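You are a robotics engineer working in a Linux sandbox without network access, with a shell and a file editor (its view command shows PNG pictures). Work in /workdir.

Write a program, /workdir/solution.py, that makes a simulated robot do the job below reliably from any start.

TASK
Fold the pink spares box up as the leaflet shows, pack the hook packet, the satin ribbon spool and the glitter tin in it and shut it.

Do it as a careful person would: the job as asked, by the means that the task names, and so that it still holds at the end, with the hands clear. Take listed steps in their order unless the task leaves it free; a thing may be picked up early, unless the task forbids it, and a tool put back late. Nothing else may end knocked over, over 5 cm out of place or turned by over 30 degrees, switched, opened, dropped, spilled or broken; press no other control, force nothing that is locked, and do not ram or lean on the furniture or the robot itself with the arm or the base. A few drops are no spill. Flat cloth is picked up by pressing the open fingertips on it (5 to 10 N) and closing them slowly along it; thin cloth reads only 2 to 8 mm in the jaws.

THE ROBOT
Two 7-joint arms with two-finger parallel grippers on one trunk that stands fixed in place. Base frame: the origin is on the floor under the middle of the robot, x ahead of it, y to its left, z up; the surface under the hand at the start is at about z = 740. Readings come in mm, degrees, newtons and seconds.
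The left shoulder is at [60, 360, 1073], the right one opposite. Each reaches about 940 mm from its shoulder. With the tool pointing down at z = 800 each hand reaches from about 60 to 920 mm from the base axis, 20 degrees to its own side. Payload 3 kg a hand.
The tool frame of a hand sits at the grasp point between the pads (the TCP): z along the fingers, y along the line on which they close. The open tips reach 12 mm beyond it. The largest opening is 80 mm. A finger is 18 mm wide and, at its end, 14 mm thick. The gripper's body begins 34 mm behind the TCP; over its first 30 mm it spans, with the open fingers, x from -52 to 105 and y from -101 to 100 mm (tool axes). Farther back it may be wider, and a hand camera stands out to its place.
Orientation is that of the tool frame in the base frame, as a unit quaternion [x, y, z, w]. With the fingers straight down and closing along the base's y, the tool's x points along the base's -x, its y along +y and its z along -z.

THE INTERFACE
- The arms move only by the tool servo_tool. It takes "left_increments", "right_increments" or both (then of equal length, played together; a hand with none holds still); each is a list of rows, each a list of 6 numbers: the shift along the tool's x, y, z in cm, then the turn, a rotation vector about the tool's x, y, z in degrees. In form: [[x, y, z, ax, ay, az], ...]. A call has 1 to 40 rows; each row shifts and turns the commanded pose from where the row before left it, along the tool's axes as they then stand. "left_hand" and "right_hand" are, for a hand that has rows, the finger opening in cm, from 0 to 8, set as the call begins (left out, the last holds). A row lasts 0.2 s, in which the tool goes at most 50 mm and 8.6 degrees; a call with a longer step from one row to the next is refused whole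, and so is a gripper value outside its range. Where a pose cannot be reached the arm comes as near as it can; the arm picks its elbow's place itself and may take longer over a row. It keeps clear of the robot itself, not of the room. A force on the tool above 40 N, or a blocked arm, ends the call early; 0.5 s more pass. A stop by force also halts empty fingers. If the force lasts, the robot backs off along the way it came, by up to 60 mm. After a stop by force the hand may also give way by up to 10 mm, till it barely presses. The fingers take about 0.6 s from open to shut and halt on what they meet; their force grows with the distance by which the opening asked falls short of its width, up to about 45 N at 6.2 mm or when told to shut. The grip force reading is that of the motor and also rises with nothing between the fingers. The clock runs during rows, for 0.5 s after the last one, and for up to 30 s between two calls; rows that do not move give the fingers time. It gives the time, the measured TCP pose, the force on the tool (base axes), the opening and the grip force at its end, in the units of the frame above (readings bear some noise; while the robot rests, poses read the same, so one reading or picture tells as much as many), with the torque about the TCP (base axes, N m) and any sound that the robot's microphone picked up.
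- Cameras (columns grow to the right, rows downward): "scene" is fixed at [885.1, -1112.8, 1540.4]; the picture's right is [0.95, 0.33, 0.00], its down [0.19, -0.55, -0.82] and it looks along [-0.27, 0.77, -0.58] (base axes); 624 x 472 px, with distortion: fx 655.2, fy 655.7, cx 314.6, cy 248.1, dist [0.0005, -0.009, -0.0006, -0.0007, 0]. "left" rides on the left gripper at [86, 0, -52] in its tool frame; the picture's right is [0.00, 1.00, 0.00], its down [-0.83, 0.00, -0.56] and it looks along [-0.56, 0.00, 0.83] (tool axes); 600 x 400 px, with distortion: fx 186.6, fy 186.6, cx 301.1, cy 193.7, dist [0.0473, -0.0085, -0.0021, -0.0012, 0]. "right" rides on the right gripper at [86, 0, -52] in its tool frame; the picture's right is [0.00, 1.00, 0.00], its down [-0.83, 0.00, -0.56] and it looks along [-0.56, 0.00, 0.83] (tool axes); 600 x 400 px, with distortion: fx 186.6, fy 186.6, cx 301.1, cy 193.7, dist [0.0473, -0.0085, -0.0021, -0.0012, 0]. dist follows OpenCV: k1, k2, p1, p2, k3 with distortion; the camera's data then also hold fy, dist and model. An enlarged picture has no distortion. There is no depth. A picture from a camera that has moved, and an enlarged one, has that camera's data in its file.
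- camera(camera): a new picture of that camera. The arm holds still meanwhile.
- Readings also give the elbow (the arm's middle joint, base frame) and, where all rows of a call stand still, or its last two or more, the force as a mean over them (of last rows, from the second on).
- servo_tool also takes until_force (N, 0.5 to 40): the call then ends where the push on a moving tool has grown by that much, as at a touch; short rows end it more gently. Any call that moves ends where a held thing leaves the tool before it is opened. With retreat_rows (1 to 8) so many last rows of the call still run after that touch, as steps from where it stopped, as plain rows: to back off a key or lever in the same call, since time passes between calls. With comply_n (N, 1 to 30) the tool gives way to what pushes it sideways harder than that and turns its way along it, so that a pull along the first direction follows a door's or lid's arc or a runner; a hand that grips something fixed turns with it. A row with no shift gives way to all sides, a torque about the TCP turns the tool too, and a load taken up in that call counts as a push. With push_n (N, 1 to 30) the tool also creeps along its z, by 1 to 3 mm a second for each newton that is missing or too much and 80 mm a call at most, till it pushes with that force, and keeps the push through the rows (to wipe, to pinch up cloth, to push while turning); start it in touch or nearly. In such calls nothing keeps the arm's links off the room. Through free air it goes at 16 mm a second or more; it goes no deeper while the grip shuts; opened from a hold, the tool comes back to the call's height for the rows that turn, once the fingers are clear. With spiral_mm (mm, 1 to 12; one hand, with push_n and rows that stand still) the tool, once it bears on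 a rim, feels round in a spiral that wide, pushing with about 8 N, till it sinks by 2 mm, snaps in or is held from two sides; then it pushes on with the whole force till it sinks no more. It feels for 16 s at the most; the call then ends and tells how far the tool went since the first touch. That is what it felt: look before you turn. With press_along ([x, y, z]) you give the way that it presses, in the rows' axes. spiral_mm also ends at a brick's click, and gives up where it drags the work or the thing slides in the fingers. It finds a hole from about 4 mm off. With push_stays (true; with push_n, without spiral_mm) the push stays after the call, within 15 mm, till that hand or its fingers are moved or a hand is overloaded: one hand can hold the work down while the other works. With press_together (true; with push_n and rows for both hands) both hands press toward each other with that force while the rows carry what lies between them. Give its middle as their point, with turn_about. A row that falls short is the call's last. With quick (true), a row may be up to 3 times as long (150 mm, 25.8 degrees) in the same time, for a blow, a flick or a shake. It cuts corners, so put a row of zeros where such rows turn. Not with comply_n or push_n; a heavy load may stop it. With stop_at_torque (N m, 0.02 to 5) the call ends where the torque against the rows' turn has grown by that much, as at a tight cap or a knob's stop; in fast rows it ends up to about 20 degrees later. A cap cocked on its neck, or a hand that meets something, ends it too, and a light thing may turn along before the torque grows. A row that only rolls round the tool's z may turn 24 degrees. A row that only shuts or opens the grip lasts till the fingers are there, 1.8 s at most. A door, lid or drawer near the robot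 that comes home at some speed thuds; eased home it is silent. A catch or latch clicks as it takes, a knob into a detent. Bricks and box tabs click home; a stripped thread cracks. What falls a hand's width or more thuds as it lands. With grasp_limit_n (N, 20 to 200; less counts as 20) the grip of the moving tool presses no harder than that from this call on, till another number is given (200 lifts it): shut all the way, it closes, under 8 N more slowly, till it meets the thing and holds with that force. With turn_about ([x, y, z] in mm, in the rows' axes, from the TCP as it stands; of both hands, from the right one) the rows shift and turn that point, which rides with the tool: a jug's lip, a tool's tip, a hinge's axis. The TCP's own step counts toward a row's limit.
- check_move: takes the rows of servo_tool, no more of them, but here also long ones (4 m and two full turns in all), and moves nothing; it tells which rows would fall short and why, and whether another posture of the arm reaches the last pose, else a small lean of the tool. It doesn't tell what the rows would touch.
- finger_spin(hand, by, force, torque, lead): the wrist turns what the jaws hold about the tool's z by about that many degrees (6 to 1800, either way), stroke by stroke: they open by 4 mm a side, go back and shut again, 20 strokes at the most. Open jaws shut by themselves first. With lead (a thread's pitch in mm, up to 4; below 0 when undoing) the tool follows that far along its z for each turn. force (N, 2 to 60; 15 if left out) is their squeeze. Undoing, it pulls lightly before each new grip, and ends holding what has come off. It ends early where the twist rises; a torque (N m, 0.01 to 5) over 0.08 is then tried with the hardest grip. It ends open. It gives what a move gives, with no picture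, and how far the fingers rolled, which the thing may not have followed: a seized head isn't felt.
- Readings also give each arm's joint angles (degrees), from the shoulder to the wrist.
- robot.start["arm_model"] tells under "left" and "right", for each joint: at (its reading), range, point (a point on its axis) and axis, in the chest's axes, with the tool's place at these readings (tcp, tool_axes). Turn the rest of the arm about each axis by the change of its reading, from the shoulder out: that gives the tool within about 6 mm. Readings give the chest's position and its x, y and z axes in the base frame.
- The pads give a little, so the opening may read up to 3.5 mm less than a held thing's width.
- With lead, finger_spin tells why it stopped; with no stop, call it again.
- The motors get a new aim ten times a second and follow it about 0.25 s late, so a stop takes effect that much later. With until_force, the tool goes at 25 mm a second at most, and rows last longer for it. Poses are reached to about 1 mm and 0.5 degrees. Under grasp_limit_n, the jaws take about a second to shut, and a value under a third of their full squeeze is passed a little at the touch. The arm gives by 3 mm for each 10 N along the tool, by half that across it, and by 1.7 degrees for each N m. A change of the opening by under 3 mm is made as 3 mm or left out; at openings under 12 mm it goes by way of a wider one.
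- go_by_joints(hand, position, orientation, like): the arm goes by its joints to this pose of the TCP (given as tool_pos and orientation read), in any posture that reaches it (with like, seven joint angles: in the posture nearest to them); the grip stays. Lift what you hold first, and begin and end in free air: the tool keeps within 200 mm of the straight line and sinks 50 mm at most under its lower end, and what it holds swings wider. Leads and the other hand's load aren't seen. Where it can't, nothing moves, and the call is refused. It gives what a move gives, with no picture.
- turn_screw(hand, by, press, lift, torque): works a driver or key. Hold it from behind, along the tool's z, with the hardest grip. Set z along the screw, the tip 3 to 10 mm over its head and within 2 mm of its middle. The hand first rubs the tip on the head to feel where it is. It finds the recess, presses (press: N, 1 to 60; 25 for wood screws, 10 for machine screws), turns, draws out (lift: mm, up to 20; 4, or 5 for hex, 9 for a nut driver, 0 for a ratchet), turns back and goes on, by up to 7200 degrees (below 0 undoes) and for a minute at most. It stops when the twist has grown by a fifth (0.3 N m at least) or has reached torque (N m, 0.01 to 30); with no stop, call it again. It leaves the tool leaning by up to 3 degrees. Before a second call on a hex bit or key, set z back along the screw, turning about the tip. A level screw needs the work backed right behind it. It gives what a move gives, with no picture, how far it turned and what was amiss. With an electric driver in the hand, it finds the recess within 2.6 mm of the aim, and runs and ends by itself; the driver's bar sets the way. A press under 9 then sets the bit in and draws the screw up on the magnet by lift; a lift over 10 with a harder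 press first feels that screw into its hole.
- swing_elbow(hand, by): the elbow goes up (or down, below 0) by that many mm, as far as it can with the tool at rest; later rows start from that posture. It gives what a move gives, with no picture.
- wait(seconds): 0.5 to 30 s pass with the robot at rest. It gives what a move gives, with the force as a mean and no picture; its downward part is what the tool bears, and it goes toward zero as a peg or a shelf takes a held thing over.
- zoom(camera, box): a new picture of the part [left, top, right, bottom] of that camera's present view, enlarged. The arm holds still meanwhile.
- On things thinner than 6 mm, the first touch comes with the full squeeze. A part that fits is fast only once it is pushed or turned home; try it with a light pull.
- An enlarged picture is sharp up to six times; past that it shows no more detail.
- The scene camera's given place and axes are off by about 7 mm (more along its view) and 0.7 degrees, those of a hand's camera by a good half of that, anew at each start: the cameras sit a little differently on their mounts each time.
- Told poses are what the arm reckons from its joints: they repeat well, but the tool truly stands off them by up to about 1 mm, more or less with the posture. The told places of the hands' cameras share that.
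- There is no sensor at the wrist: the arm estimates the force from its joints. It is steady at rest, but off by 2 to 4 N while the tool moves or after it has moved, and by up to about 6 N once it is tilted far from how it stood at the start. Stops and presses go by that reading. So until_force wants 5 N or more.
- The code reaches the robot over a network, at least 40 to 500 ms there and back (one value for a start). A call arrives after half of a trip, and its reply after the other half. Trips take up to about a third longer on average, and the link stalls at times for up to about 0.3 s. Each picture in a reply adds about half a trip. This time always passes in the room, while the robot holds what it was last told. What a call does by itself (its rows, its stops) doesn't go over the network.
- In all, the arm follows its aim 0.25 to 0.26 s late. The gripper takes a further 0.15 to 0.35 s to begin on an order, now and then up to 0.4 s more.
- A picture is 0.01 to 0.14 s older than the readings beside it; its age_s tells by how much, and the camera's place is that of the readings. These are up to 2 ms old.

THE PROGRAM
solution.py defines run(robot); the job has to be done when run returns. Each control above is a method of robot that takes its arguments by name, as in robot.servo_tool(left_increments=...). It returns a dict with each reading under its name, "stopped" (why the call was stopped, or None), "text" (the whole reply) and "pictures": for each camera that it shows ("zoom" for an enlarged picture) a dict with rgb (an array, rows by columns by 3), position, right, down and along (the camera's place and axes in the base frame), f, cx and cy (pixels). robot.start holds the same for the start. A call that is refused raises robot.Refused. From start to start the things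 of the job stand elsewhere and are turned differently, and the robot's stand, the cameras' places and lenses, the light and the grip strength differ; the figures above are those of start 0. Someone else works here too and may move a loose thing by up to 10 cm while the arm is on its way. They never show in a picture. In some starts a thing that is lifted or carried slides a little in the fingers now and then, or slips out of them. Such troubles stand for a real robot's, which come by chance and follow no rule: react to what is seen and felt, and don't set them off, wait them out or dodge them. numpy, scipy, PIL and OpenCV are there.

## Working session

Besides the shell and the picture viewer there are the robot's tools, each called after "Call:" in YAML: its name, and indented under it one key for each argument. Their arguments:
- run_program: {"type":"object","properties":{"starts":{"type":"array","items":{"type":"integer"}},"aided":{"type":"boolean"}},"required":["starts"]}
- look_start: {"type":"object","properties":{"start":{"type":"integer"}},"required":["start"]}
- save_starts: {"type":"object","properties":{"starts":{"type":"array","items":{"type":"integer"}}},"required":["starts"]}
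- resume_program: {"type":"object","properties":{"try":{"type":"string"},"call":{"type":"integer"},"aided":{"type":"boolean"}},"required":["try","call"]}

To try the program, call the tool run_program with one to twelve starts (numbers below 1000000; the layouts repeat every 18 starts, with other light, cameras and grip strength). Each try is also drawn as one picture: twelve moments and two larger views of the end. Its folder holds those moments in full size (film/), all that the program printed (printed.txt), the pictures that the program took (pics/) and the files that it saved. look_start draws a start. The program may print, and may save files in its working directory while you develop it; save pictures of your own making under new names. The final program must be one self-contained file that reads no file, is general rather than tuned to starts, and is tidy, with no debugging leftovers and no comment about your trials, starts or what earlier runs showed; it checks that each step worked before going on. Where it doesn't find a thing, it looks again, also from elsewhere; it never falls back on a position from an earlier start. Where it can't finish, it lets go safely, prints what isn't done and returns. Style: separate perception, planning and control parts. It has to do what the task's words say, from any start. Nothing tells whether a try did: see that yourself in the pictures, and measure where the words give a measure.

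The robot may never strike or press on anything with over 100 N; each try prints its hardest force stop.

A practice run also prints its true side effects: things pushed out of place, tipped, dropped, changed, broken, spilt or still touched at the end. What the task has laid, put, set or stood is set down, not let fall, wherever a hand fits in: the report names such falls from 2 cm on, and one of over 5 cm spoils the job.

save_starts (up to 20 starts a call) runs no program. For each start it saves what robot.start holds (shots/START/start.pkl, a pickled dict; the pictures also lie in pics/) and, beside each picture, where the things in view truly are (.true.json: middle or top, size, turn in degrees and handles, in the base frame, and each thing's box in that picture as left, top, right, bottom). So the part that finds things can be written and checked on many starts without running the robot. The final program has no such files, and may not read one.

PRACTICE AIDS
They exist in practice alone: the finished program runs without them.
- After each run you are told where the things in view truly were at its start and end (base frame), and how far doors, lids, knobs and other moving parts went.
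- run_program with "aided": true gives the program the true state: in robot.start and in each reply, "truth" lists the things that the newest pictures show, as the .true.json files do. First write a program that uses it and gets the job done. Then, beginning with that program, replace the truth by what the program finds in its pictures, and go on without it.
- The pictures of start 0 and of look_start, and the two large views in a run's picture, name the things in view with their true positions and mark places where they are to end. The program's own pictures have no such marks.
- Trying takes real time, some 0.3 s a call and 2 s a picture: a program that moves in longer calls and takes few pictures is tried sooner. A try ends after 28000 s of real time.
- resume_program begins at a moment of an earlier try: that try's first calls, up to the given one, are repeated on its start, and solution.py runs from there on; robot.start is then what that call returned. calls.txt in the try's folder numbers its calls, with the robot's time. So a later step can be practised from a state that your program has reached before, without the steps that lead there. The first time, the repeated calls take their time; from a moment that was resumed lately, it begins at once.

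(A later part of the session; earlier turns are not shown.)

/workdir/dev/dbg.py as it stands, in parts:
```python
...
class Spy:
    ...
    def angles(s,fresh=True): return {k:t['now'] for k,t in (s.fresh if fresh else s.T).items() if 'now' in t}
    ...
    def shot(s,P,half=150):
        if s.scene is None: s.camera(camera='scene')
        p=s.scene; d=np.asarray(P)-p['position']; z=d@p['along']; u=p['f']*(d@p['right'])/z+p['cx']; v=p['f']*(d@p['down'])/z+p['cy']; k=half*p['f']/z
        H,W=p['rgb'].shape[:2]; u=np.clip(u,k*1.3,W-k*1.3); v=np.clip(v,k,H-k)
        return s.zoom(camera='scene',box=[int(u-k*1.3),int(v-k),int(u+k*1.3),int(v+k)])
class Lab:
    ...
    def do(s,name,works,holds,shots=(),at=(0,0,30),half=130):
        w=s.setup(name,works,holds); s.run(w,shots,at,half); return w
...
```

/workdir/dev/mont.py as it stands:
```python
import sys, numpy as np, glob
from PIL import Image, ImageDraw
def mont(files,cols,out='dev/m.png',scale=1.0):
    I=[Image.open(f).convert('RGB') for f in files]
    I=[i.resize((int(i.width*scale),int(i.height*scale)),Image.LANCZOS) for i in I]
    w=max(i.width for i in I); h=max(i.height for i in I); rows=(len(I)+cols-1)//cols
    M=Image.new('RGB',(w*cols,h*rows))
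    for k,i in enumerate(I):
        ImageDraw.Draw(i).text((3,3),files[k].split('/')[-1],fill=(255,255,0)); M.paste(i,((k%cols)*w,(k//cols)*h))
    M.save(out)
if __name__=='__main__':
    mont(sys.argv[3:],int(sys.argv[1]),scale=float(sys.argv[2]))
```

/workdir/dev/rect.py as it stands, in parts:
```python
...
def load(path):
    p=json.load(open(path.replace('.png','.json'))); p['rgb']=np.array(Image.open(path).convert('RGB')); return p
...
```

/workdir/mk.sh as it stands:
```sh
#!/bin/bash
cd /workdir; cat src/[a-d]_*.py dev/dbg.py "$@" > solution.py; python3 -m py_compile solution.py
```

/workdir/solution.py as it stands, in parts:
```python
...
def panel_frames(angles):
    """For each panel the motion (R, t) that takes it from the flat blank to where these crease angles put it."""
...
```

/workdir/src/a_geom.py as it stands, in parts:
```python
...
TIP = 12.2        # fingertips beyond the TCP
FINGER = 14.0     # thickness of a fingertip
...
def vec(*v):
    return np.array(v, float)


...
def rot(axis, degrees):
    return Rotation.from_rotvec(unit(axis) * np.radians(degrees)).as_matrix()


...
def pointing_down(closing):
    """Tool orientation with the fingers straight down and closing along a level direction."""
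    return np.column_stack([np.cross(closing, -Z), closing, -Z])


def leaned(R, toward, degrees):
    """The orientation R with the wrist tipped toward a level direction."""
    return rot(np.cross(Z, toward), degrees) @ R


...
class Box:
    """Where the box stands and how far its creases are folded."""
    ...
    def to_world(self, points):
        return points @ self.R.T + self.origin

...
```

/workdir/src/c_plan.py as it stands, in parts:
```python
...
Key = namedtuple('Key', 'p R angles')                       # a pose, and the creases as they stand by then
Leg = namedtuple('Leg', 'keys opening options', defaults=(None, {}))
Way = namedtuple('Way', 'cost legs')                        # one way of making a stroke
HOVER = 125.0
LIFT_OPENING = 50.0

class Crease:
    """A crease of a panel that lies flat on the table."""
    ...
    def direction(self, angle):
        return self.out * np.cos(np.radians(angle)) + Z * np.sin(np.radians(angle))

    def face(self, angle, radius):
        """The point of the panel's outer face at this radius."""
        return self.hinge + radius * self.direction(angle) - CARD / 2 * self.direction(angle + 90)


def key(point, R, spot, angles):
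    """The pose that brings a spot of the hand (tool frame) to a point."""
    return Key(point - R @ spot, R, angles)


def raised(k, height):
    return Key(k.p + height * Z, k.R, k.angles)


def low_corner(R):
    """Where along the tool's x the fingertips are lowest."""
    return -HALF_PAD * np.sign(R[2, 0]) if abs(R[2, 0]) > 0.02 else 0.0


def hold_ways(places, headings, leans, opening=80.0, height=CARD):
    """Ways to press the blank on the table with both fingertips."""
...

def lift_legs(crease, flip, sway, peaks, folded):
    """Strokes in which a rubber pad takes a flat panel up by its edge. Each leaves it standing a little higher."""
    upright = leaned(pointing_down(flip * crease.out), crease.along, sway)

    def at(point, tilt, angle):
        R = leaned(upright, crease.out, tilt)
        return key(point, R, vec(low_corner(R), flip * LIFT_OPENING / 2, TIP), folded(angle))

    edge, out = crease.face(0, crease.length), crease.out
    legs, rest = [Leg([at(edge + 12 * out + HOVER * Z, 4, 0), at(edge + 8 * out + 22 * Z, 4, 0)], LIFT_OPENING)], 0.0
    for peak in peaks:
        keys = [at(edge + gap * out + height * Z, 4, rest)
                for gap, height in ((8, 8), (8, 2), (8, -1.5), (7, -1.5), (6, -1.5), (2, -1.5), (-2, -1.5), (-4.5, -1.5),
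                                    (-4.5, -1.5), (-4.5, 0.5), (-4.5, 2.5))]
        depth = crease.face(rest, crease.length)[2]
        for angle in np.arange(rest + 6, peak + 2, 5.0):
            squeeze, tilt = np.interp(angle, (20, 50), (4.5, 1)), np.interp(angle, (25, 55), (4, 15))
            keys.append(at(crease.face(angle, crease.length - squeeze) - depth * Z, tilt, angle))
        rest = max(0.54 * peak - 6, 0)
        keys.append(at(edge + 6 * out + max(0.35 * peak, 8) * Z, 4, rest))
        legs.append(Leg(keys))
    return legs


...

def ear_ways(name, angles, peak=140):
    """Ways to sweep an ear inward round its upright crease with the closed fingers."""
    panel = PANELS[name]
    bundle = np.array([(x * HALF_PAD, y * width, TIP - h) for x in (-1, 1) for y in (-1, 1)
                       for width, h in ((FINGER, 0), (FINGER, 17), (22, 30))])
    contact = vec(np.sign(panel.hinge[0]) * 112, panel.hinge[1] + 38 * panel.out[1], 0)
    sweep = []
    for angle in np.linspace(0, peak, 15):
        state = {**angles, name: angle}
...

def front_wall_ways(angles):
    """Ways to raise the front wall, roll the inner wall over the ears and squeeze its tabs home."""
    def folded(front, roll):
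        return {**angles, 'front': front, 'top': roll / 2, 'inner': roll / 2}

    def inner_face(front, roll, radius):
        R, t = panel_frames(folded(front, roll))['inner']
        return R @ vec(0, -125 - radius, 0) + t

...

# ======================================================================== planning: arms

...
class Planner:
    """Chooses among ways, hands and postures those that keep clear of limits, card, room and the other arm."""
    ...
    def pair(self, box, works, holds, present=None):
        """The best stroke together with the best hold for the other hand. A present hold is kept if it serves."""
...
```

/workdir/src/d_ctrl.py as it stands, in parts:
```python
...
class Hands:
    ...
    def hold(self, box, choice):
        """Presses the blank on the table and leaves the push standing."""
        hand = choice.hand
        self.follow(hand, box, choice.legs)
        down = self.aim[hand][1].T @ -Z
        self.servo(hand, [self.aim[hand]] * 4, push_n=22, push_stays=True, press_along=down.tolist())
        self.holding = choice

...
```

```bash
cd /workdir && cp src/c_plan.py dev/c_plan_v1.py && python3 - <<'EOF'
s=open('src/c_plan.py').read()
a=s.index('def lift_legs('); b=s.index('def ear_ways(')
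new='''def pad_key(crease, flip, sway, tilt, point, angles, spot=0.0):
    """The pose that brings the tip of the outer finger's pad (or a spot of its end, further out) to a point."""
    R = leaned(leaned(pointing_down(flip * crease.out), crease.along, sway), crease.out, tilt)
    return key(point, R, vec(low_corner(R), flip * (WIDE / 2 + spot), TIP), angles)


def lift_legs(crease, flip, sway, peaks, folded):
    """Strokes in which a rubber pad takes a flat panel up by its edge. Each leaves it standing a little higher."""
    def at(point, angle):
        return pad_key(crease, flip, sway, np.interp(angle, (10, 45), (3, 12)), point, folded(angle))

    edge, out = crease.face(0, crease.length), crease.out
    legs, rest = [Leg([at(edge + 12 * out + HOVER * Z, 0), at(edge + 8 * out + 22 * Z, 0)], WIDE)], 0.0
    for peak in peaks:
        keys = [at(edge + gap * out + height * Z, 0)
                for gap, height in ((8, 8), (8, 2), (8, -1), (7, -1), (3, -1), (0, -1), (-3, -1), (-5, -1), (-5, -1),
                                    (-5, 1), (-5, 3))]
        depth = crease.face(rest, crease.length)[2]
        for angle in np.arange(rest + 6, peak + 2, 5.0):
            keys.append(at(crease.face(angle, crease.length - np.interp(angle, (15, 45), (5, 2))) - depth * Z, angle))
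        rest = max(0.54 * peak - 6, 0)
        keys.append(at(edge + 6 * out + max(0.35 * peak, 8) * Z, rest))
        legs.append(Leg(keys))
    return legs


def push_keys(crease, flip, sway, lean, angles, folded):
    """The pad pushes a raised panel over: first by its edge, then with the fingertip on its face."""
    keys = []
    for angle in angles:
        tilt = np.interp(angle, (15, 70, 140, 165), (3, lean, lean, min(lean, 10)))
        depth = np.interp(angle, (15, 60), (9, 12))
        spot = 0.0
        if angle < 90 - tilt:
            point = crease.face(angle, crease.length) - depth * (rot(crease.along, -tilt) @ Z)
        else:
            point = crease.face(angle, crease.length - depth)
            point = point - max(FINGER * np.sin(np.radians(angle + tilt - 180)), 0) * crease.direction(angle + 90)
        keys.append(pad_key(crease, flip, sway, tilt, point, folded(angle), spot))
    return keys


def fold_over_ways(name, angles, shifts, sways, leans, peak, dwell):
    """Ways to lift a flat panel and fold it far over, so that it springs back to about upright."""
    def folded(angle):
        return {**angles, name: angle}

    ways = []
    for shift, flip, sway, lean in itertools.product(shifts, (1, -1), sways, leans):
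        crease = Crease(name, shift)
        push = push_keys(crease, flip, sway, lean, np.linspace(15, peak, 20), folded)
        start = Key(push[0].p + 8 * crease.out, push[0].R, push[0].angles)
        back = push_keys(crease, flip, sway, lean, np.linspace(peak, 0.54 * peak - 5, 6)[1:], folded)
        legs = lift_legs(crease, flip, sway, (42,), folded)
        legs += [Leg([start, start] + push, options={'dwell': dwell}),
                 Leg(back + [raised(back[-1], 45), raised(back[-1], HOVER - 30)])]
        ways.append(Way(abs(sway) / 10 + abs(shift) / 40 + lean / 30, legs))
    return ways


'''
s=s[:a]+new+s[b:]
s=s.replace("LIFT_OPENING = 50.0","WIDE = 80.0")
open('src/c_plan.py','w').write(s)
EOF
cat > dev/t2.py <<'EOF'
import sys,pickle,time,json
exec(open('/workdir/src/a_geom.py').read()); exec(open('/workdir/src/c_plan.py').read())
np.set_printoptions(precision=0,suppress=True,linewidth=200)
def desc(c):
    ks=[k for l in c.legs for k in l.keys]; k=ks[-8 if len(ks)>8 else -1]
    return f"{c.hand[0]} c{c.cost:.1f} p{ks[1].p[:2]} x{np.degrees(np.arctan2(ks[1].R[1,0],ks[1].R[0,0])):.0f} ln{(-k.R[:2,2]*57)}"
def jobs():
    a={}
    for s,t in((1,'+'),(-1,'-')):
        yield 'side'+t,fold_over_ways('side'+t,a,(0,30,-30),(0,12,-12),(15,30),133,10),hold_ways([(-s*58,y) for y in(-20,0,20)],(90,270),(0,10,-10,20,-20)); a={**a,'side'+t:78}
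    a={**a,'front':90,'top':90,'inner':90,'side+':90,'side-':90,'front ear+':90,'front ear-':90,'back ear+':72,'back ear-':72}
    for s,t in((1,'+'),(-1,'-')):
        yield 'wing'+t,fold_over_ways('wing'+t,a,(s*10,-s*10),(0,12,-12,22,-22),(12,),172,10),hold_ways([(x,y) for x in(-25,0,25) for y in(105,115)],(0,180),(0,8,-8)); a={**a,'wing'+t:90}
    yield 'flap',fold_over_ways('flap',a,(0,30,-30),(0,12,-12),(12,),172,10),hold_ways([(x,-63) for x in(-25,0,25)],(0,180),(0,20,-20),height=54.5)
if __name__=='__main__':
  J=list(jobs())
  for n in map(int,sys.argv[1:]):
    s=pickle.load(open(f'shots/{n}/start.pkl','rb')); T=[t for t in json.load(open(f'shots/{n}/pics/000_scene.true.json'))['things'] if t['name']=='pink spares box'][0]
    box=Box(*T['centre'][:2],T['yaw']); P=Planner(s); print('start',n)
    for name,w,h in J:
        b2=box if name[0]=='s' else Box(*box.to_world(vec(0,-80,0))[:2],box.yaw)
        t=time.time(); c,a,b,g=P.pair(b2,w,h); print(f' {name:10s} {time.time()-t:.1f}s {c:5.1f} gap {g:.0f} |',desc(a),'|',desc(b))
EOF
python3 dev/t2.py 0 1 2 3 7 8
```

```text
start 0
 side+      0.7s   7.8 gap 27 | l c5.4 p[106.  24.] x91 ln[28. 12.] | r c2.3 p[-54. -20.] x180 ln[-19.   0.]
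 side-      0.7s  13.2 gap 12 | r c3.7 p[-106.  -24.] x-89 ln[-28. -12.] | l c2.4 p[58. 20.] x-0 ln[-0. -0.]
 wing+      0.6s   9.2 gap 17 | l c4.7 p[ 93. 201.] x91 ln[ 9. 21.] | r c0.7 p[-25. 105.] x-90 ln[-0. -0.]
 wing-      0.6s 317.9 gap -47 | l c1.9 p[-93. 199.] x89 ln[-10.  12.] | r c0.7 p[-25. 105.] x90 ln[-0. -0.]
 flap       0.5s   0.4 gap 41 | l c0.4 p[  0. 252.] x180 ln[-0. 10.] | r c0.0 p[-25. -63.] x90 ln[-0. -0.]
start 1
 side+      0.7s   3.8 gap 25 | l c1.8 p[106. -30.] x90 ln[28. -0.] | r c1.6 p[-54.  20.] x180 ln[-19.   0.]
 side-      0.7s   4.5 gap 25 | r c1.8 p[-106.  -30.] x90 ln[-28.  -0.] | l c2.3 p[54. 20.] x-0 ln[19. -0.]
 wing+      0.6s 232.7 gap -5 | l c0.7 p[ 93. 205.] x90 ln[10. -0.] | r c0.7 p[-25. 105.] x-90 ln[-0. -0.]
 wing-      0.6s 291.8 gap -33 | r c2.9 p[-93. 201.] x-91 ln[-9. 21.] | l c0.4 p[ 25. 112.] x-90 ln[-0. -8.]
 flap       0.5s   0.9 gap 40 | l c0.9 p[  0. 252.] x0 ln[-0. 10.] | r c0.0 p[-25. -63.] x90 ln[-0. -0.]
start 2
 side+      0.6s 223.9 gap 0 | r c1.2 p[106.  30.] x-90 ln[15. -0.] | l c1.0 p[-54. -20.] x-0 ln[-19.   0.]
 side-      0.6s   4.1 gap 25 | l c1.8 p[-106.   30.] x-90 ln[-28.  -0.] | r c1.9 p[ 54. -20.] x-0 ln[19. -0.]
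 wing+      0.6s  10.2 gap 15 | r c4.7 p[ 93. 201.] x91 ln[ 9. 21.] | l c0.4 p[-25. 112.] x-90 ln[-0. -8.]
 wing-      0.6s 232.5 gap -4 | r c2.9 p[-93. 201.] x-91 ln[-9. 21.] | l c0.4 p[  0. 112.] x-90 ln[-0. -8.]
 flap       0.5s   0.4 gap 89 | r c0.4 p[  0. 252.] x0 ln[-0. 10.] | l c0.0 p[-25. -63.] x-90 ln[-0. -0.]
start 3
 side+      0.6s   5.3 gap 22 | l c1.7 p[106.   0.] x90 ln[28. -0.] | r c2.3 p[-54. -20.] x180 ln[-19.   0.]
 side-      0.6s   3.4 gap 29 | r c1.8 p[-106.  -30.] x90 ln[-28.  -0.] | l c1.6 p[54. 20.] x-0 ln[19. -0.]
 wing+      0.5s 210.6 gap 7 | l c1.9 p[ 93. 199.] x91 ln[10. 12.] | r c0.4 p[-25.  98.] x-90 ln[0. 8.]
 wing-      0.5s 311.3 gap -44 | r c1.4 p[-93. 185.] x90 ln[-10.  -0.] | l c0.5 p[ 25. 108.] x-90 ln[0. 8.]
 flap       0.5s   0.4 gap 30 | l c0.4 p[  0. 252.] x0 ln[-0. 10.] | r c0.0 p[-25. -63.] x90 ln[-0. -0.]
start 7
 side+      0.7s   4.5 gap 25 | l c1.8 p[106.  30.] x90 ln[28. -0.] | r c2.3 p[-54. -20.] x180 ln[-19.   0.]
 side-      0.6s   3.8 gap 25 | r c1.8 p[-106.  -30.] x90 ln[-28.  -0.] | l c1.6 p[54. 20.] x-0 ln[19. -0.]
 wing+      0.7s 246.8 gap -11 | l c1.9 p[ 93. 199.] x91 ln[10. 12.] | r c0.7 p[-25. 115.] x-90 ln[-0. -0.]
 wing-      0.7s 292.1 gap -34 | r c2.5 p[-93. 191.] x91 ln[-10. -12.] | l c0.5 p[ 25. 108.] x-90 ln[0. 8.]
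 flap       0.5s   1.1 gap 24 | l c0.4 p[  0. 252.] x0 ln[-0. 10.] | r c0.0 p[-25. -63.] x-90 ln[-0. -0.]
start 8
 side+      0.6s   4.2 gap 27 | l c1.8 p[106.  30.] x-90 ln[28. -0.] | r c2.3 p[-54. -20.] x180 ln[-19.   0.]
 side-      0.6s   3.5 gap 27 | r c1.8 p[-106.  -30.] x90 ln[-28.  -0.] | l c1.6 p[54. 20.] x-0 ln[19. -0.]
 wing+      0.6s 257.1 gap -17 | l c0.7 p[ 93. 205.] x90 ln[10. -0.] | r c0.7 p[-25. 115.] x-90 ln[-0. -0.]
 wing-      0.6s 285.4 gap -31 | r c0.7 p[-93. 185.] x90 ln[-10.  -0.] | l c1.1 p[25. 98.] x-90 ln[0. 8.]
 flap       0.5s   1.1 gap 34 | l c0.4 p[  0. 252.] x0 ln[-0. 10.] | r c0.7 p[-25. -63.] x-90 ln[-0. -0.]
```

```bash
cd /workdir && sed -i 's/push_n=22/push_n=26/' src/d_ctrl.py && cat > dev/x5.py <<'EOF'
def run(robot):
    L=Lab(robot); A=lambda: dict(L.box().angles)
    lid=hold_ways([(x,y) for x in(-25,0,25) for y in(165,)],(0,180),(0,15,-15))
    for s,t in((1,'+'),(-1,'-')):
        L.do('side'+t,fold_over_ways('side'+t,A(),(0,30,-30),(0,12,-12),(15,),133,10),lid,shots=(1,2))
        if L.box().angles['side'+t]<50: return
    for t in '-+':
        L.do('front ear'+t,ear_ways('front ear'+t,A()),lid,shots=(1,),at=(0,-60,30))
    L.spy.shot(L.box().to_world(vec(0,-50,30)),130)
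EOF
./mk.sh dev/x5.py && python3 dev/fake.py 1 2>&1 | tail -6
```

```text
ok 36 s
# side+ cost 1.2 gap 40 left 0.5 0.8 hold [-25.  159.5  17.1] [-0.  -1.   0.3]
```

Call:
run_program:
  starts: [1]
  aided: true

```text
start 1: the program ran to its end; ended at 81 s after 27 calls; force stops 0; side effects: spares box lid is still touched; picture: runs/025_start1/film.png
truly, at the start (base frame, mm): pink spares box middle [542.0, 85.0, 741.0], turned 68.0 degrees; hook packet middle [822.0, 257.0, 749.0], turned 169.0 degrees; pink spares box inside top [540.0, 85.0, 743.0], turned 68.0 degrees; satin ribbon spool middle [524.0, 282.0, 749.0], turned 26.0 degrees; glitter tin middle [732.0, 210.0, 749.0], turned 6.0 degrees; box leaflet middle [590.0, 434.0, 873.0], turned 0.0 degrees; pink spares box left side middle [500.0, -20.0, 741.0], turned to -0.0 degrees (shut 90.0, open 0.0); pink spares box left front ear middle [586.0, -54.0, 741.0], turned to -0.0 degrees (shut 90.0, open 0.0); pink spares box left back ear middle [415.0, 15.0, 741.0], turned to 0.0 degrees (shut 90.0, open 0.0); pink spares box front wall middle [627.0, 50.0, 741.0], turned to -0.0 degrees (shut 90.0, open 0.0); pink spares box wall top middle [654.0, 39.0, 741.0], turned to -0.0 degrees (shut 90.0, open 0.0); pink spares box inner wall middle [680.0, 29.0, 741.0], turned to -0.0 degrees (shut 90.0, open 0.0); pink spares box back wall middle [456.0, 119.0, 741.0], turned to -0.0 degrees (shut 90.0, open 0.0); pink spares box left lid wing middle [335.0, 59.0, 741.0], turned to 0.0 degrees (shut 90.0, open 0.0); pink spares box lid middle [375.0, 151.0, 741.0], turned to -0.0 degrees (shut 90.0, open 0.0); pink spares box right side middle [583.0, 189.0, 741.0], turned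 to -0.0 degrees (shut 90.0, open 0.0)
truly, at the end (base frame, mm): pink spares box middle [544.0, 86.0, 742.0], turned 68.0 degrees; hook packet middle [822.0, 257.0, 749.0], turned 169.0 degrees; pink spares box inside top [542.0, 86.0, 743.0], turned 68.0 degrees; satin ribbon spool middle [524.0, 282.0, 749.0], turned 26.0 degrees; glitter tin middle [732.0, 210.0, 749.0], turned 6.0 degrees; pink spares box lid middle [377.0, 152.0, 741.0], turned to 0.3 degrees (shut 90.0, open 0.0); pink spares box back wall middle [458.0, 120.0, 742.0], turned to -0.3 degrees (shut 90.0, open 0.0); pink spares box right lid wing middle [412.0, 247.0, 742.0], turned to 0.2 degrees (shut 90.0, open 0.0); pink spares box right back ear middle [493.0, 206.0, 766.0], turned to 0.0 degrees (shut 90.0, open 0.0); pink spares box left lid wing middle [337.0, 60.0, 742.0], turned to 0.3 degrees (shut 90.0, open 0.0); pink spares box left side middle [502.0, -18.0, 743.0], turned to 3.8 degrees (shut 90.0, open 0.0); pink spares box left back ear middle [417.0, 16.0, 744.0], turned to 1.2 degrees (shut 90.0, open 0.0); pink spares box right side middle [578.0, 172.0, 766.0], turned to 75.1 degrees (shut 90.0, open 0.0); pink spares box left front ear middle [588.0, -53.0, 743.0], turned to -0.0 degrees (shut 90.0, open 0.0); pink spares box front wall middle [630.0, 51.0, 742.0], turned to -0.0 degrees (shut 90.0, open 0.0); pink spares box wall top middle [656.0, 41.0, 742.0], turned to 0.0 degrees (shut 90.0, open 0.0)
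truly, parts that move: pink spares box left side turns from 90 (shut) to 0 (open) degrees: -0 at the start, -0 to 3.8 on the way, 3.8 at the end; pink spares box left front ear turns from 90 (shut) to 0 (open) degrees: -0 at the start, -0 to -0 on the way, -0 at the end; pink spares box left back ear turns from 90 (shut) to 0 (open) degrees: 0 at the start, 0 to 1.2 on the way, 1.2 at the end; pink spares box front wall turns from 90 (shut) to 0 (open) degrees: -0 at the start, -0.1 to -0 on the way, -0 at the end; pink spares box wall top turns from 90 (shut) to 0 (open) degrees: -0 at the start, -0 to -0 on the way, 0 at the end; pink spares box inner wall turns from 90 (shut) to 0 (open) degrees: -0 at the start, -0 to -0 on the way, -0 at the end; pink spares box back wall turns from 90 (shut) to 0 (open) degrees: -0 at the start, -0.4 to -0 on the way, -0.3 at the end; pink spares box left lid wing turns from 90 (shut) to 0 (open) degrees: 0 at the start, 0 to 0.3 on the way, 0.3 at the end
```

```bash
cd /workdir && cut -c1-210 runs/025_start1/log.txt; ls runs/025_start1/pics; python3 dev/mont.py 2 1 runs/025_start1/pics/*zoom*.png
```

```text
# side+ cost 1.2 gap 40 left 0.5 0.8 hold [-25.  159.5  17.1] [-0.  -1.   0.3]
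1 4s go_by r 0 [508.2 -58.1 983.9] F [-0.  1. -1.] w 80.1  | [542.0, 85.0, 741.0] 68.0  
2 6s servo r 8 [383.8 120.7 882. ] F [ 1.  2. -0.] w 80.1  | [542.0, 85.0, 741.0] 68.0  
3 9s servo r 7 [384.5 120.6 757.1] F [-0.  0.  1.] w 79.8  | [542.0, 85.0, 742.0] 68.0  
4 10s servo r 4 [384.7 121.  756.6] F [-2. -7. 26.] w 79.8  | [542.0, 85.0, 742.0] 68.0  
5 13s servo l 9 [582.6 185.5 879. ] F [-1.  1.  2.] w 80.1  | [542.0, 85.0, 742.0] 68.0  
6 14s servo l 4 [581.1 182.9 775.6] F [ 0. -1.  3.] w 80.1  | [542.0, 85.0, 742.0] 68.0  
7 19s servo l 20 [580.6 181.3 769.8] F [-1. -0.  1.] w 80.1  | [541.0, 84.0, 742.0] 68.0  be-=1 side+=6
9 25s servo l 22 [552.1 109.1 794. ] F [1. 3. 6.] w 80.1  | [541.0, 82.0, 742.0] 67.0  be-=1 side+=127
10 36s wait r 0 [384.6 121.  756.6] F [-3. -7. 26.] w 80.1  | [541.0, 82.0, 742.0] 67.0  be-=1 side+=128
12 38s servo l 9 [567.6 149.2 892.5] F [ 1.  0. -0.] w 80.1  | [541.0, 82.0, 742.0] 67.0  be-=1 side+=75
# side- cost 0.6 gap 45 right 0.5 0.1 hold [ 25.  165.   15.2] [0. 1. 0.]
13 41s servo r 5 [384.8 120.8 870.7] F [ 1.  0. -1.] w 80.1  | [541.0, 83.0, 742.0] 67.0  be-=1 side+=75
14 43s go_by l 0 [ 492.6  299.5 1090.3] F [1. 0. 2.] w 80.1  | [541.0, 83.0, 742.0] 67.0  be-=1 side+=75
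15 44s servo l 2 [ 492.6  299.5 1090.3] F [1. 0. 2.] w 80.1  | [541.0, 83.0, 742.0] 67.0  be-=1 side+=75
16 48s servo r 14 [ 491.9 -298.9 1090.4] F [-1.  1. -0.] w 80.1  | [541.0, 83.0, 742.0] 67.0  side+=75
17 50s servo l 8 [399.  169.6 879.9] F [-1.  0.  3.] w 80.1  | [541.0, 83.0, 742.0] 67.0  be-=1 side+=75
18 52s servo l 7 [399.3 169.1 755.4] F [0. 0. 3.] w 80.1  | [541.0, 83.0, 742.0] 67.0  be-=1 side+=75
19 53s servo l 4 [399.3 169.1 755. ] F [-4.  3. 25.] w 79.8  | [541.0, 83.0, 742.0] 67.0  be-=1 side+=75
20 56s servo r 10 [497.9 -18.3 880. ] F [-1.  0.  1.] w 80.1  | [541.0, 82.0, 742.0] 67.0  be-=1 side+=75
21 58s servo r 4 [499.3 -15.6 777.3] F [ 0. -1.  0.] w 80.1  | [541.0, 82.0, 742.0] 67.0  be-=1
22 62s servo r 20 [500.3 -14.1 770.6] F [0. 1. 1.] w 80.1  | [544.0, 86.0, 742.0] 68.0  be-=1 side-=4
24 68s servo r 22 [529.7  58.  793.1] F [-0.  1. -0.] w 80.1  | [544.0, 86.0, 742.0] 68.0  be-=1 side+=75 side-=4
25 78s wait r 0 [529.6  57.9 793.2] F [-0.  1. -0.] w 80.1  | [544.0, 86.0, 742.0] 68.0  be-=1 side+=75 side-=4
27 81s servo r 9 [512.9  17.5 892.8] F [-0.  1. -0.] w 80.1  | [544.0, 86.0, 742.0] 68.0  be-=1 side+=75 side-=4
000_left.json
000_left.png
000_right.json
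000_right.png
000_scene.json
000_scene.png
011_zoom.json
011_zoom.png
016_zoom.json
016_zoom.png
032_zoom.json
032_zoom.png
037_zoom.json
037_zoom.png
```

View /workdir/dev/m.png

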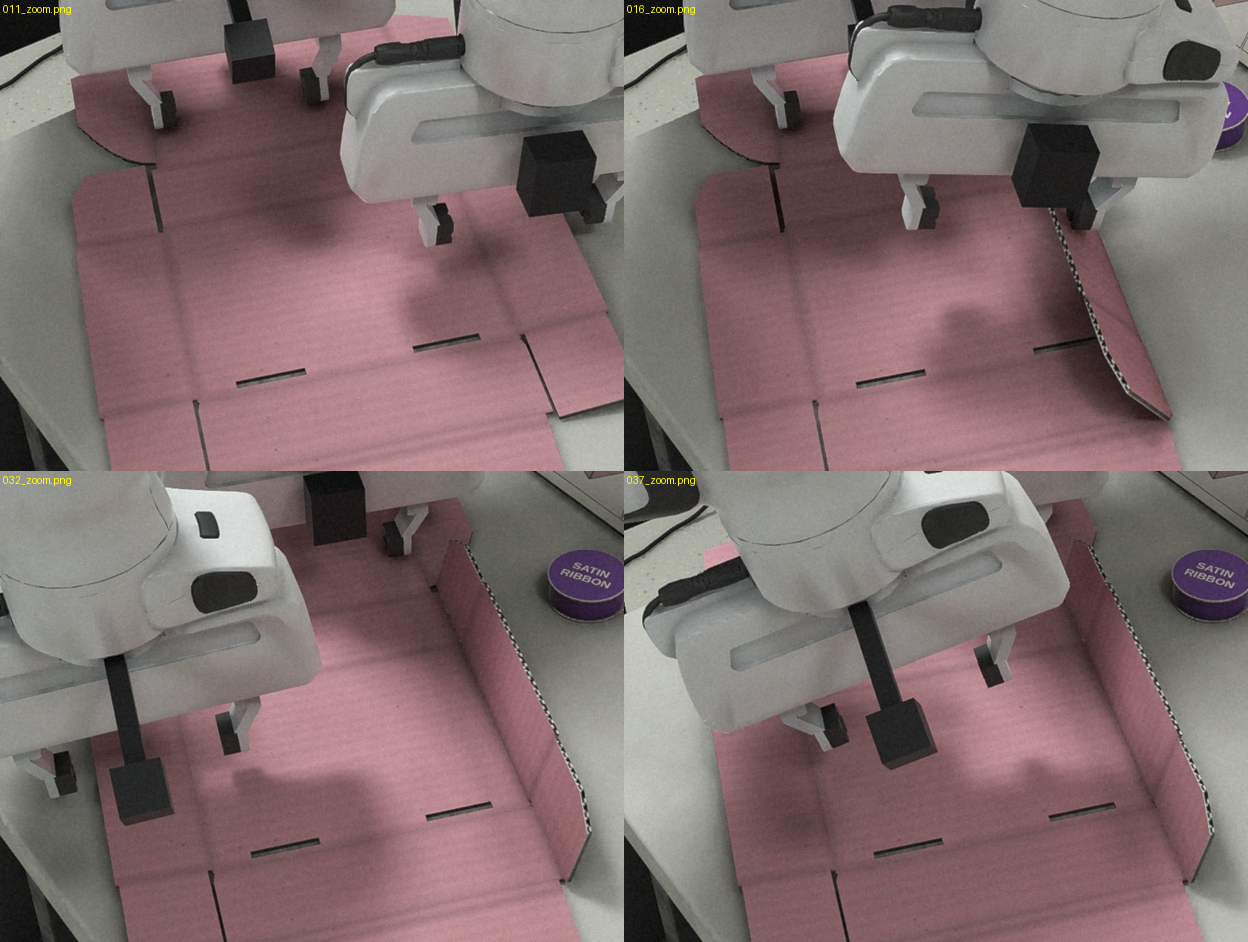

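```bash
cd /workdir && python3 - <<'EOF'
s=open('src/c_plan.py').read()
a=s.index('def pad_key('); b=s.index('def ear_ways(')
new='''class Pad:
    """The rubber pad of the outer finger of open jaws, as it works on the panel beyond a crease."""

    def __init__(self, crease, flip, sway, folded):
        self.crease, self.flip, self.folded = crease, flip, folded
        self.upright = leaned(pointing_down(flip * crease.out), crease.along, sway)

    def at(self, point, tilt, angle):
        R = leaned(self.upright, self.crease.out, tilt)
        return key(point, R, vec(low_corner(R), self.flip * WIDE / 2, TIP), self.folded(angle))

    def by_edge(self, steps):
        """Keys at (distance out, height) from the foot of the flat panel's edge."""
        edge = self.crease.face(0, self.crease.length)
        return [self.at(edge + out * self.crease.out + height * Z, 3, 0) for out, height in steps]

    def prise(self, squeeze):
        """Takes the flat panel up a little by friction on its edge, which leaves it standing clear of the table."""
        steps = [(8, 8), (8, 2), (8, -1), (7, -1), (3, -1), (0, -1), (-squeeze / 2, -1), (-squeeze, -1), (-squeeze, -1)]
        steps += [(-squeeze - height ** 2 / 70, height) for height in (1, 3, 6, 10, 14, 18)]
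        steps += [(0, 14), (6, 8), (6, 2), (5, -0.5), (2, -0.5), (-2, -0.5), (-squeeze - 1.5, -0.5)]
        return [Leg(self.by_edge([(12, HOVER), (8, 22)]), WIDE), Leg(self.by_edge(steps))]

    def push(self, angles, lean, squeeze):
        """Pushes the raised panel over: first by its edge, then with the fingertip on its face."""
        crease, keys = self.crease, []
        for angle in angles:
            tilt = np.interp(angle, (15, 70, 140, 165), (3, lean, lean, min(lean, 10)))
            depth = np.interp(angle, (7, 35, 70), (6, 7, 13))
            if angle < 90 - tilt:
                point = crease.face(angle, crease.length) - depth * (rot(crease.along, -tilt) @ Z)
            else:
                point = crease.face(angle, crease.length - depth)
                point = point - max(FINGER * np.sin(np.radians(angle + tilt - 180)), 0) * crease.direction(angle + 90)
            keys.append(self.at(point - np.interp(angle, (35, 70), (squeeze + 2, 3)) * crease.out, tilt, angle))
        return keys


def fold_over_ways(name, angles, shifts, sways, leans, peak, dwell, squeeze=4.5):
    """Ways to lift a flat panel and fold it far over, so that it springs back to about upright."""
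    ways = []
    for shift, flip, sway, lean in itertools.product(shifts, (1, -1), sways, leans):
        pad = Pad(Crease(name, shift), flip, sway, lambda angle: {**angles, name: angle})
        back = pad.push(np.linspace(peak, 0.54 * peak - 8, 6)[1:], lean, squeeze)
        legs = pad.prise(squeeze) + [Leg(pad.push([7, 10, 14, *np.linspace(19, peak, 20)], lean, squeeze), None, {'dwell': dwell}),
                                     Leg(back + [raised(back[-1], 45), raised(back[-1], HOVER - 30)])]
        ways.append(Way(abs(sway) / 10 + abs(shift) / 40 + lean / 30, legs))
    return ways


'''
s=s[:a]+new+s[b:]
a=s.index('def front_wall_ways('); b=s.index('# ======================================================================== planning: arms')
new='''def front_wall_ways(angles, squeeze=4.5):
    """Ways to raise the front wall, roll the inner wall over the ears and squeeze its tabs home."""
    def folded(state):
        front, roll = state or (0, 0)
        return {**angles, 'front': front, 'top': roll / 2, 'inner': roll / 2}

    def inner_face(state, radius):
        R, t = panel_frames(folded(state))['inner']
        return R @ vec(0, -125 - radius, 0) + t

    rise = [(0, 7, 6), (1, 10, 6), (2, 14, 6), (4, 18, 7), (8, 22, 7), (14, 26, 8), (20, 30, 9), (27, 34, 10), (35, 38, 12),
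            (44, 43, 13), (53, 48, 13), (62, 54, 13), (71, 61, 13), (80, 70, 13), (86, 82, 13), (88, 95, 13), (88, 108, 13)]
    ways = []
    for flip, shift, sway in itertools.product((1, -1), (0, 15, -15), (0, 12, -12)):
        crease = Crease('inner', shift)
        pad = Pad(crease, flip, sway, folded)
        keys = []
        for front, roll, depth in rise:
            slope = front + roll
            tilt = np.interp(slope, (15, 70, 130, 170), (3, 12, 12, 3))
            if slope < 90 - tilt:
                point = inner_face((front, roll), 47) - depth * Z
            else:
                point = inner_face((front, roll), 47 - depth)
            point = point + np.interp(slope, (35, 70, 140), (squeeze + 2, 3, 0)) * Y + shift * crease.along
            keys.append(pad.at(point, tilt, (front, roll)))

        def at(y, z, state):
            return key(vec(0, y, z) + shift * crease.along, pad.upright, TIP * Z, folded(state))

        back = [at(-10, 62, (80, 80)), at(-30, 80, (60, 60)), at(-60, 105, (48, 48))]
        over = [at(-175, 105, (48, 48)), at(-175, 64, (48, 48)), at(-145, 62, (50, 50)), at(-120, 62, (62, 56)),
                at(-100, 62, (75, 64)), at(-80, 61, (86, 76)), at(-65, 58, (88, 86)), at(-63, 48, (88, 105)),
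                at(-63, 38, (88, 122)), at(-63, 30, (88, 133)), at(-63, 24, (88, 140))]
        shut = at(-62.5, 22, (90, 180))
        legs = pad.prise(squeeze) + [Leg(keys, None, {'dwell': 3}), Leg(back), Leg(over, 56), Leg([shut] * 4, 32),
                                     Leg([shut] * 6, 0), Leg([shut] * 4, 34), Leg([raised(shut, 45), raised(shut, HOVER)])]
        ways.append(Way(abs(sway) / 10 + abs(shift) / 40, legs))
    return ways


'''
s=s[:a]+new+s[b:]
open('src/c_plan.py','w').write(s)
EOF
cat > dev/x5.py <<'EOF'
def run(robot):
    L=Lab(robot); A=lambda: dict(L.box().angles)
    lid=hold_ways([(x,y) for x in(-25,0,25) for y in(160,)],(0,180),(0,15,-15))
    for s,t in((1,'+'),(-1,'-')):
        L.do('side'+t,fold_over_ways('side'+t,A(),(s*-30,0),(0,12,-12),(15,),133,10),lid)
        if L.box().angles['side'+t]<50: return
    for t in '-+':
        L.do('front ear'+t,ear_ways('front ear'+t,A()),lid,shots=(1,),at=(0,-60,30))
    L.spy.shot(L.box().to_world(vec(0,-50,30)),130)
    L.do('front',front_wall_ways(A()),lid,shots=(2,3,4,6,8),at=(0,-60,30))
EOF
./mk.sh dev/x5.py && sed -i 's/^f=Fake/G["FAKE"]=1; f=Fake/' dev/fake.py && sed 's/<50: return/<-50: return/' solution.py > /tmp/s.py && cp solution.py /tmp/keep.py && cp /tmp/s.py solution.py && python3 dev/fake.py 1 2>&1 | tail -8; cp /tmp/keep.py solution.py
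```

```text
ok 133 s
# side+ cost 1.2 gap 36 left 0.5 0.8 hold [-25.  154.5  17.1] [-0.  -1.   0.3]
# side- cost 0.5 gap 40 right 0.5 0.0 hold [ 25.  160.   15.2] [0. 1. 0.]
# front ear- cost -3.0 gap 74 right 0.0 -3.0 hold [ 25.  160.   15.2] [0. 1. 0.]
# front ear+ cost 0.1 gap 24 right 2.2 -3.0 hold [ 25.  160.   15.2] [0. 1. 0.]
# front cost 2.4 gap 18 right 2.3 -3.0 hold [ 25.  160.   15.2] [0. 1. 0.]
```

Call:
run_program:
  starts: [1]
  aided: true

```text
start 1: the program ran to its end; ended at 158 s after 65 calls; force stops 1, the hardest at 40 N; side effects: none; picture: runs/026_start1/film.png
truly, at the start (base frame, mm): pink spares box middle [542.0, 85.0, 741.0], turned 68.0 degrees; hook packet middle [822.0, 257.0, 749.0], turned 169.0 degrees; pink spares box inside top [540.0, 85.0, 743.0], turned 68.0 degrees; satin ribbon spool middle [524.0, 282.0, 749.0], turned 26.0 degrees; glitter tin middle [732.0, 210.0, 749.0], turned 6.0 degrees; box leaflet middle [590.0, 434.0, 873.0], turned 0.0 degrees; pink spares box left side middle [500.0, -20.0, 741.0], turned to -0.0 degrees (shut 90.0, open 0.0); pink spares box left front ear middle [586.0, -54.0, 741.0], turned to -0.0 degrees (shut 90.0, open 0.0); pink spares box left back ear middle [415.0, 15.0, 741.0], turned to 0.0 degrees (shut 90.0, open 0.0); pink spares box front wall middle [627.0, 50.0, 741.0], turned to -0.0 degrees (shut 90.0, open 0.0); pink spares box wall top middle [654.0, 39.0, 741.0], turned to -0.0 degrees (shut 90.0, open 0.0); pink spares box inner wall middle [680.0, 29.0, 741.0], turned to -0.0 degrees (shut 90.0, open 0.0); pink spares box back wall middle [456.0, 119.0, 741.0], turned to -0.0 degrees (shut 90.0, open 0.0); pink spares box left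 lid wing middle [335.0, 59.0, 741.0], turned to 0.0 degrees (shut 90.0, open 0.0); pink spares box lid middle [375.0, 151.0, 741.0], turned to -0.0 degrees (shut 90.0, open 0.0); pink spares box right side middle [583.0, 189.0, 741.0], turned to -0.0 degrees (shut 90.0, open 0.0)
truly, at the end (base frame, mm): pink spares box middle [538.0, 92.0, 742.0], turned 69.0 degrees; hook packet middle [822.0, 257.0, 749.0], turned 169.0 degrees; pink spares box inside top [536.0, 92.0, 743.0], turned 69.0 degrees; satin ribbon spool middle [524.0, 282.0, 749.0], turned 26.0 degrees; glitter tin middle [732.0, 210.0, 749.0], turned 6.0 degrees; pink spares box inner wall middle [678.0, 39.0, 743.0], turned to 1.0 degrees (shut 90.0, open 0.0); pink spares box wall top middle [651.0, 49.0, 742.0], turned to 0.8 degrees (shut 90.0, open 0.0); pink spares box right front ear middle [637.0, 128.0, 772.0], turned to 55.4 degrees (shut 90.0, open 0.0); pink spares box front wall middle [624.0, 59.0, 742.0], turned to 0.1 degrees (shut 90.0, open 0.0); pink spares box left front ear middle [581.0, 2.0, 775.0], turned to 72.9 degrees (shut 90.0, open 0.0); pink spares box left side middle [504.0, 3.0, 766.0], turned to 69.7 degrees (shut 90.0, open 0.0); pink spares box right side middle [570.0, 178.0, 767.0], turned to 76.7 degrees (shut 90.0, open 0.0); teal bobbin middle [905.0, 45.0, 746.0], turned 90.0 degrees; reel holder middle [890.0, 130.0, 783.0], turned 0.0 degrees; orange reel cap middle [905.0, -15.0, 749.0], turned 90.0 degrees; pink spares box left back ear middle [419.0, 35.0, 766.0], turned to 1.2 degrees (shut 90.0, open 0.0)
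truly, parts that move: pink spares box left side turns from 90 (shut) to 0 (open) degrees: -0 at the start, -0 to 124.9 on the way, 69.7 at the end; pink spares box left front ear turns from 90 (shut) to 0 (open) degrees: -0 at the start, -0 to 133.3 on the way, 72.9 at the end; pink spares box left back ear turns from 90 (shut) to 0 (open) degrees: 0 at the start, 0 to 1.2 on the way, 1.2 at the end; pink spares box front wall turns from 90 (shut) to 0 (open) degrees: -0 at the start, -0.2 to 0.3 on the way, 0.1 at the end; pink spares box wall top turns from 90 (shut) to 0 (open) degrees: -0 at the start, -0.1 to 1 on the way, 0.8 at the end; pink spares box inner wall turns from 90 (shut) to 0 (open) degrees: -0 at the start, -0 to 1.2 on the way, 1 at the end; pink spares box back wall turns from 90 (shut) to 0 (open) degrees: -0 at the start, -0.3 to 2.3 on the way, -0.1 at the end; pink spares box left lid wing turns from 90 (shut) to 0 (open) degrees: 0 at the start, 0 to 0.6 on the way, 0.6 at the end
```

```bash
cd /workdir && cat > dev/lg.sh <<'EOF'
#!/bin/bash
# compact log: dev/lg.sh run [from] [to]
sed -e 's/\.0,/,/g; s/\.0\]/]/g; s/  */ /g; s/servo //; s/\. / /g; s/\.\]/]/g; s/-0 /0 /g' /workdir/runs/$1*/log.txt | sed -n "${2:-1},${3:-999}p" | cut -c1-${W:-200}
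EOF
chmod +x dev/lg.sh; dev/lg.sh 026 6 | grep -v " go_by"; python3 dev/mont.py 3 0.8 $(ls runs/026_start1/pics/*zoom*.png | head -3)
```

```text
5 12s l 9 [582.3 186.2 879.4] F [0 2 2] w 80.1 | [542, 85, 742] 68.0 
6 14s l 4 [581.3 183.6 776.6] F [1 0 2] w 80.1 | [542, 85, 742] 68.0 
7 19s l 22 [577.8 174.2 754.8] F [ 3 10 4] w 80.1 | [541, 83, 742] 68.0 
8 25s l 23 [551.1 107.8 792.8] F [3 4 2] w 80.1 | [541, 81, 742] 67.0 side+=129
9 35s wait r 0 [388.5 119.5 756.6] F [-4 -7 26] w 80.1 | [541, 81, 742] 67.0 side+=130
10 38s l 9 [567.4 147.9 891.2] F [-1 1 1] w 80.1 | [541, 82, 742] 67.0 side+=76
# side- cost 0.5 gap 35 right 0.5 0.0 hold [ 25 160 15.2] [0 1 0]
11 40s r 5 [388.8 118.5 870.5] F [-1 0 0] w 80.1 | [541, 81, 742] 67.0 side+=76
13 43s l 2 [ 493.1 299.5 1090.4] F [ 0 -1 -0] w 80.1 | [541, 81, 742] 67.0 side+=76
14 47s r 14 [ 493.9 -297.9 1091.4] F [ 1 0 -1] w 80.1 | [541, 81, 742] 67.0 side+=76
15 49s l 8 [404.1 167.6 880 ] F [2 0 2] w 80.1 | [541, 81, 742] 67.0 side+=76
16 51s l 7 [404.1 167 755.3] F [1 1 2] w 80.1 | [541, 81, 742] 67.0 side+=76
17 53s l 4 [404.2 167 754.9] F [-4 6 28] w 79.8 | [541, 81, 742] 67.0 side+=76
18 56s r 10 [499.7 -19.6 879.7] F [0 0 1] w 80.1 | [541, 81, 742] 67.0 side+=76
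19 58s r 4 [499.9 -15.9 776.5] F [ 0 -1 -0] w 80.1 | [541, 81, 742] 67.0 
20 64s r 22 [504.8 -6 754.2] F [-2 -8 6] w 80.1 | [543, 84, 742] 68.0 be-=1
21 69s r 23 [532.2 59.1 791.7] F [-1 -3 2] w 80.1 | [546, 89, 741] 69.0 be-=1 side+=76 side-=125
22 80s wait r 0 [532.1 59 791.8] F [-1 -3 2] w 80.1 | [546, 89, 742] 69.0 be-=1 side+=76 side-=125
23 82s r 9 [514.5 19.2 890.8] F [1 1 0] w 80.1 | [546, 88, 742] 69.0 be-=1 side+=76 side-=74
# front ear- cost -3.0 gap 55 right 0.0 -3.0 hold [ 25 160 15.2] [0 1 0]
25 89s r 5 [591.6 -76.8 904.9] F [0 0 2] w 80.1 | [546, 88, 742] 69.0 be-=1 side+=76 side-=74
26 91s r 5 [590.5 -77.7 779.2] F [-1 1 0] w 0.0 | [546, 88, 742] 69.0 be-=1 side-=74
27 95s r 15 [568.2 18.1 779 ] F [1 0 1] w 0.0 | [542, 87, 742] 68.0 fe-=133 inner=1 side-=72
28 97s wait r 0 [568 18 779.2] F [1 0 1] w 0.0 | [542, 87, 742] 68.0 fe-=133 inner=1 side-=72
30 100s r 8 [616.1 -17.9 884.7] F [ 0 -1 -0] w 0.0 | [542, 86, 742] 68.0 be-=1 fe-=73 side-=70
# front ear+ cost 0.8 gap 42 left 0.0 0.8 hold [-25 154.5 17.1] [0 -1 0.3]
31 102s l 5 [403.5 167.9 871.4] F [-1 1 -2] w 80.1 | [542, 86, 742] 68.0 be-=1 fe-=73 inner=1 side-=70
32 104s l 8 [ 492.7 299.7 1090.6] F [1 0 2] w 80.1 | [542, 86, 742] 68.0 be-=1 fe-=73 inner=1 side+=76 side-=70
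34 110s r 7 [390.1 119.9 881.3] F [-1 2 0] w 0.0 | [542, 86, 742] 68.0 be-=1 fe-=73 side+=76 side-=70
35 113s r 7 [389.8 120.4 757.1] F [1 0 0] w 79.8 | [542, 86, 742] 68.0 be-=1 fe-=73 side+=76 side-=70
36 114s r 4 [390.1 120.5 756.6] F [-2 -8 28] w 80.1 | [542, 87, 742] 68.0 be-=1 fe-=73 side+=76 side-=70
37 117s l 9 [687.2 176.7 904 ] F [1 2 3] w 80.1 | [542, 87, 742] 68.0 be-=1 side+=76 side-=70
38 119s l 5 [686.9 176.4 779.7] F [1 1 2] w 0.0 | [542, 87, 742] 68.0 be-=1 side+=76
39 123s l 15 [617.8 120.8 788.8] F [34 -1 11] w 0.0 | [535, 92, 747] 69.0 4 back=2 be-=1 fe+=100 inner=1 lid=2 side+=92
40 125s wait r 0 [383.1 123.8 756.4] F [-18 -4 25] w 80.1 | [535, 92, 747] 69.0 4 back=2 be-=1 fe+=101 inner=1 lid=2 side+=92
42 128s l 8 [665.2 115.8 883.2] F [ 1 0 1] w 0.0 | [538, 92, 742] 69.0 be-=1 fe+=55
# front cost 3.6 gap 24 left 1.6 1.3 hold [-25 154.5 17.1] [ 0 1 -0.3]
44 130s r 5 [387.7 122.9 756.7] F [-1 0 0] w 79.8 stopped in row 2 (right hand): the force on the tool passed its limit | [538, 92, 742] 69.0 be-=1 fe+=55
47 137s r 12 [515.8 -73.8 992.2] F [ 0 -1 0] w 79.8 row 5 (row 5: the arm would meet the other arm; short by 6.0 mm and 1.0 degrees) | [538, 92, 742] 69.0 be-=1 fe+=55 fe-=73 side+=77 side-=70
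48 138s r 14 [515.8 -73.8 992.3] F [ 1 -1 -0] w 79.8 row 1 (row 1: the arm would meet the other arm; short by 33.0 mm and 3.0 degrees) | [538, 92, 742] 69.0 be-=1 fe+=55 fe-=73 side+=77 side-=70
49 139s r 4 [515.6 -73.8 969.2] F [0 1 2] w 79.8 | [538, 92, 742] 69.0 be-=1 fe+=55 fe-=73 side+=77 side-=70
51 146s l 5 [676.4 49.5 881.3] F [ 1 0 1] w 0.0 | [538, 92, 742] 69.0 be-=1 fe+=55 fe-=73 side+=77 side-=70
52 147s l 4 [675.8 48.9 879.7] F [ 1 1 -0] w 80.1 row 2 (row 2: the arm would meet the other arm; short by 33.0 mm and 0.0 degrees) | [538, 92, 742] 69.0 be-=1 fe+=55 fe-=73 side+=77 side-=70
# LEG FAILED 0
53 148s l 25 [675.8 48.9 879.7] F [ 1 1 -0] w 80.1 row 1 (row 1: the arm would meet the other arm; short by 29.0 mm and 0.0 degrees) | [538, 92, 742] 69.0 be-=1 fe+=55 fe-=73 side+=77 side-=70
# LEG FAILED 1
54 149s l 20 [675.8 48.9 879.7] F [ 1 1 -0] w 80.1 row 1 (row 1: the arm would meet the other arm; short by 31.0 mm and 0.0 degrees) | [538, 92, 742] 69.0 be-=1 fe+=55 fe-=73 side+=77 side-=70
# LEG FAILED 2
56 150s l 8 [675.8 48.9 879.7] F [ 1 1 -0] w 80.1 row 1 (row 1: the arm would meet the other arm; short by 30.0 mm and 1.0 degrees) | [538, 92, 742] 69.0 be-=1 fe+=55 fe-=73 side+=77 side-=70
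# LEG FAILED 3
58 152s l 13 [707.8 46.2 844.9] F [-1 1 2] w 55.9 row 3 (row 3: the arm would meet the other arm; short by 9.0 mm and 0.0 degrees) | [538, 92, 742] 69.0 be-=1 fe+=55 fe-=73 side+=77 side-=70
# LEG FAILED 4
60 154s l 7 [707.7 46.4 845.1] F [-1 2 2] w 32.0 row 1 (row 1: the arm would meet the other arm; short by 33.0 mm and 0.0 degrees) | [538, 92, 742] 69.0 be-=1 fe+=55 fe-=73 side+=77 side-=70
# LEG FAILED 5
61 155s l 9 [707.7 46.4 845.1] F [-1 2 2] w 0.0 row 1 (row 1: the arm would meet the other arm; short by 33.0 mm and 0.0 degrees) | [538, 92, 742] 69.0 be-=1 fe+=55 fe-=73 side+=77 side-=70
# LEG FAILED 6
63 157s l 7 [707.7 46.4 845.1] F [-1 2 2] w 34.1 row 1 (row 1: the arm would meet the other arm; short by 33.0 mm and 0.0 degrees) | [538, 92, 742] 69.0 be-=1 fe+=55 fe-=73 side+=77 side-=70
# LEG FAILED 7
64 158s l 7 [707.7 46.4 845.1] F [-1 2 2] w 34.1 row 1 (row 1: the arm would meet the other arm; short by 29.0 mm and 0.0 degrees) | [538, 92, 742] 69.0 be-=1 fe+=55 fe-=73 side+=77 side-=70
# LEG FAILED 8
```

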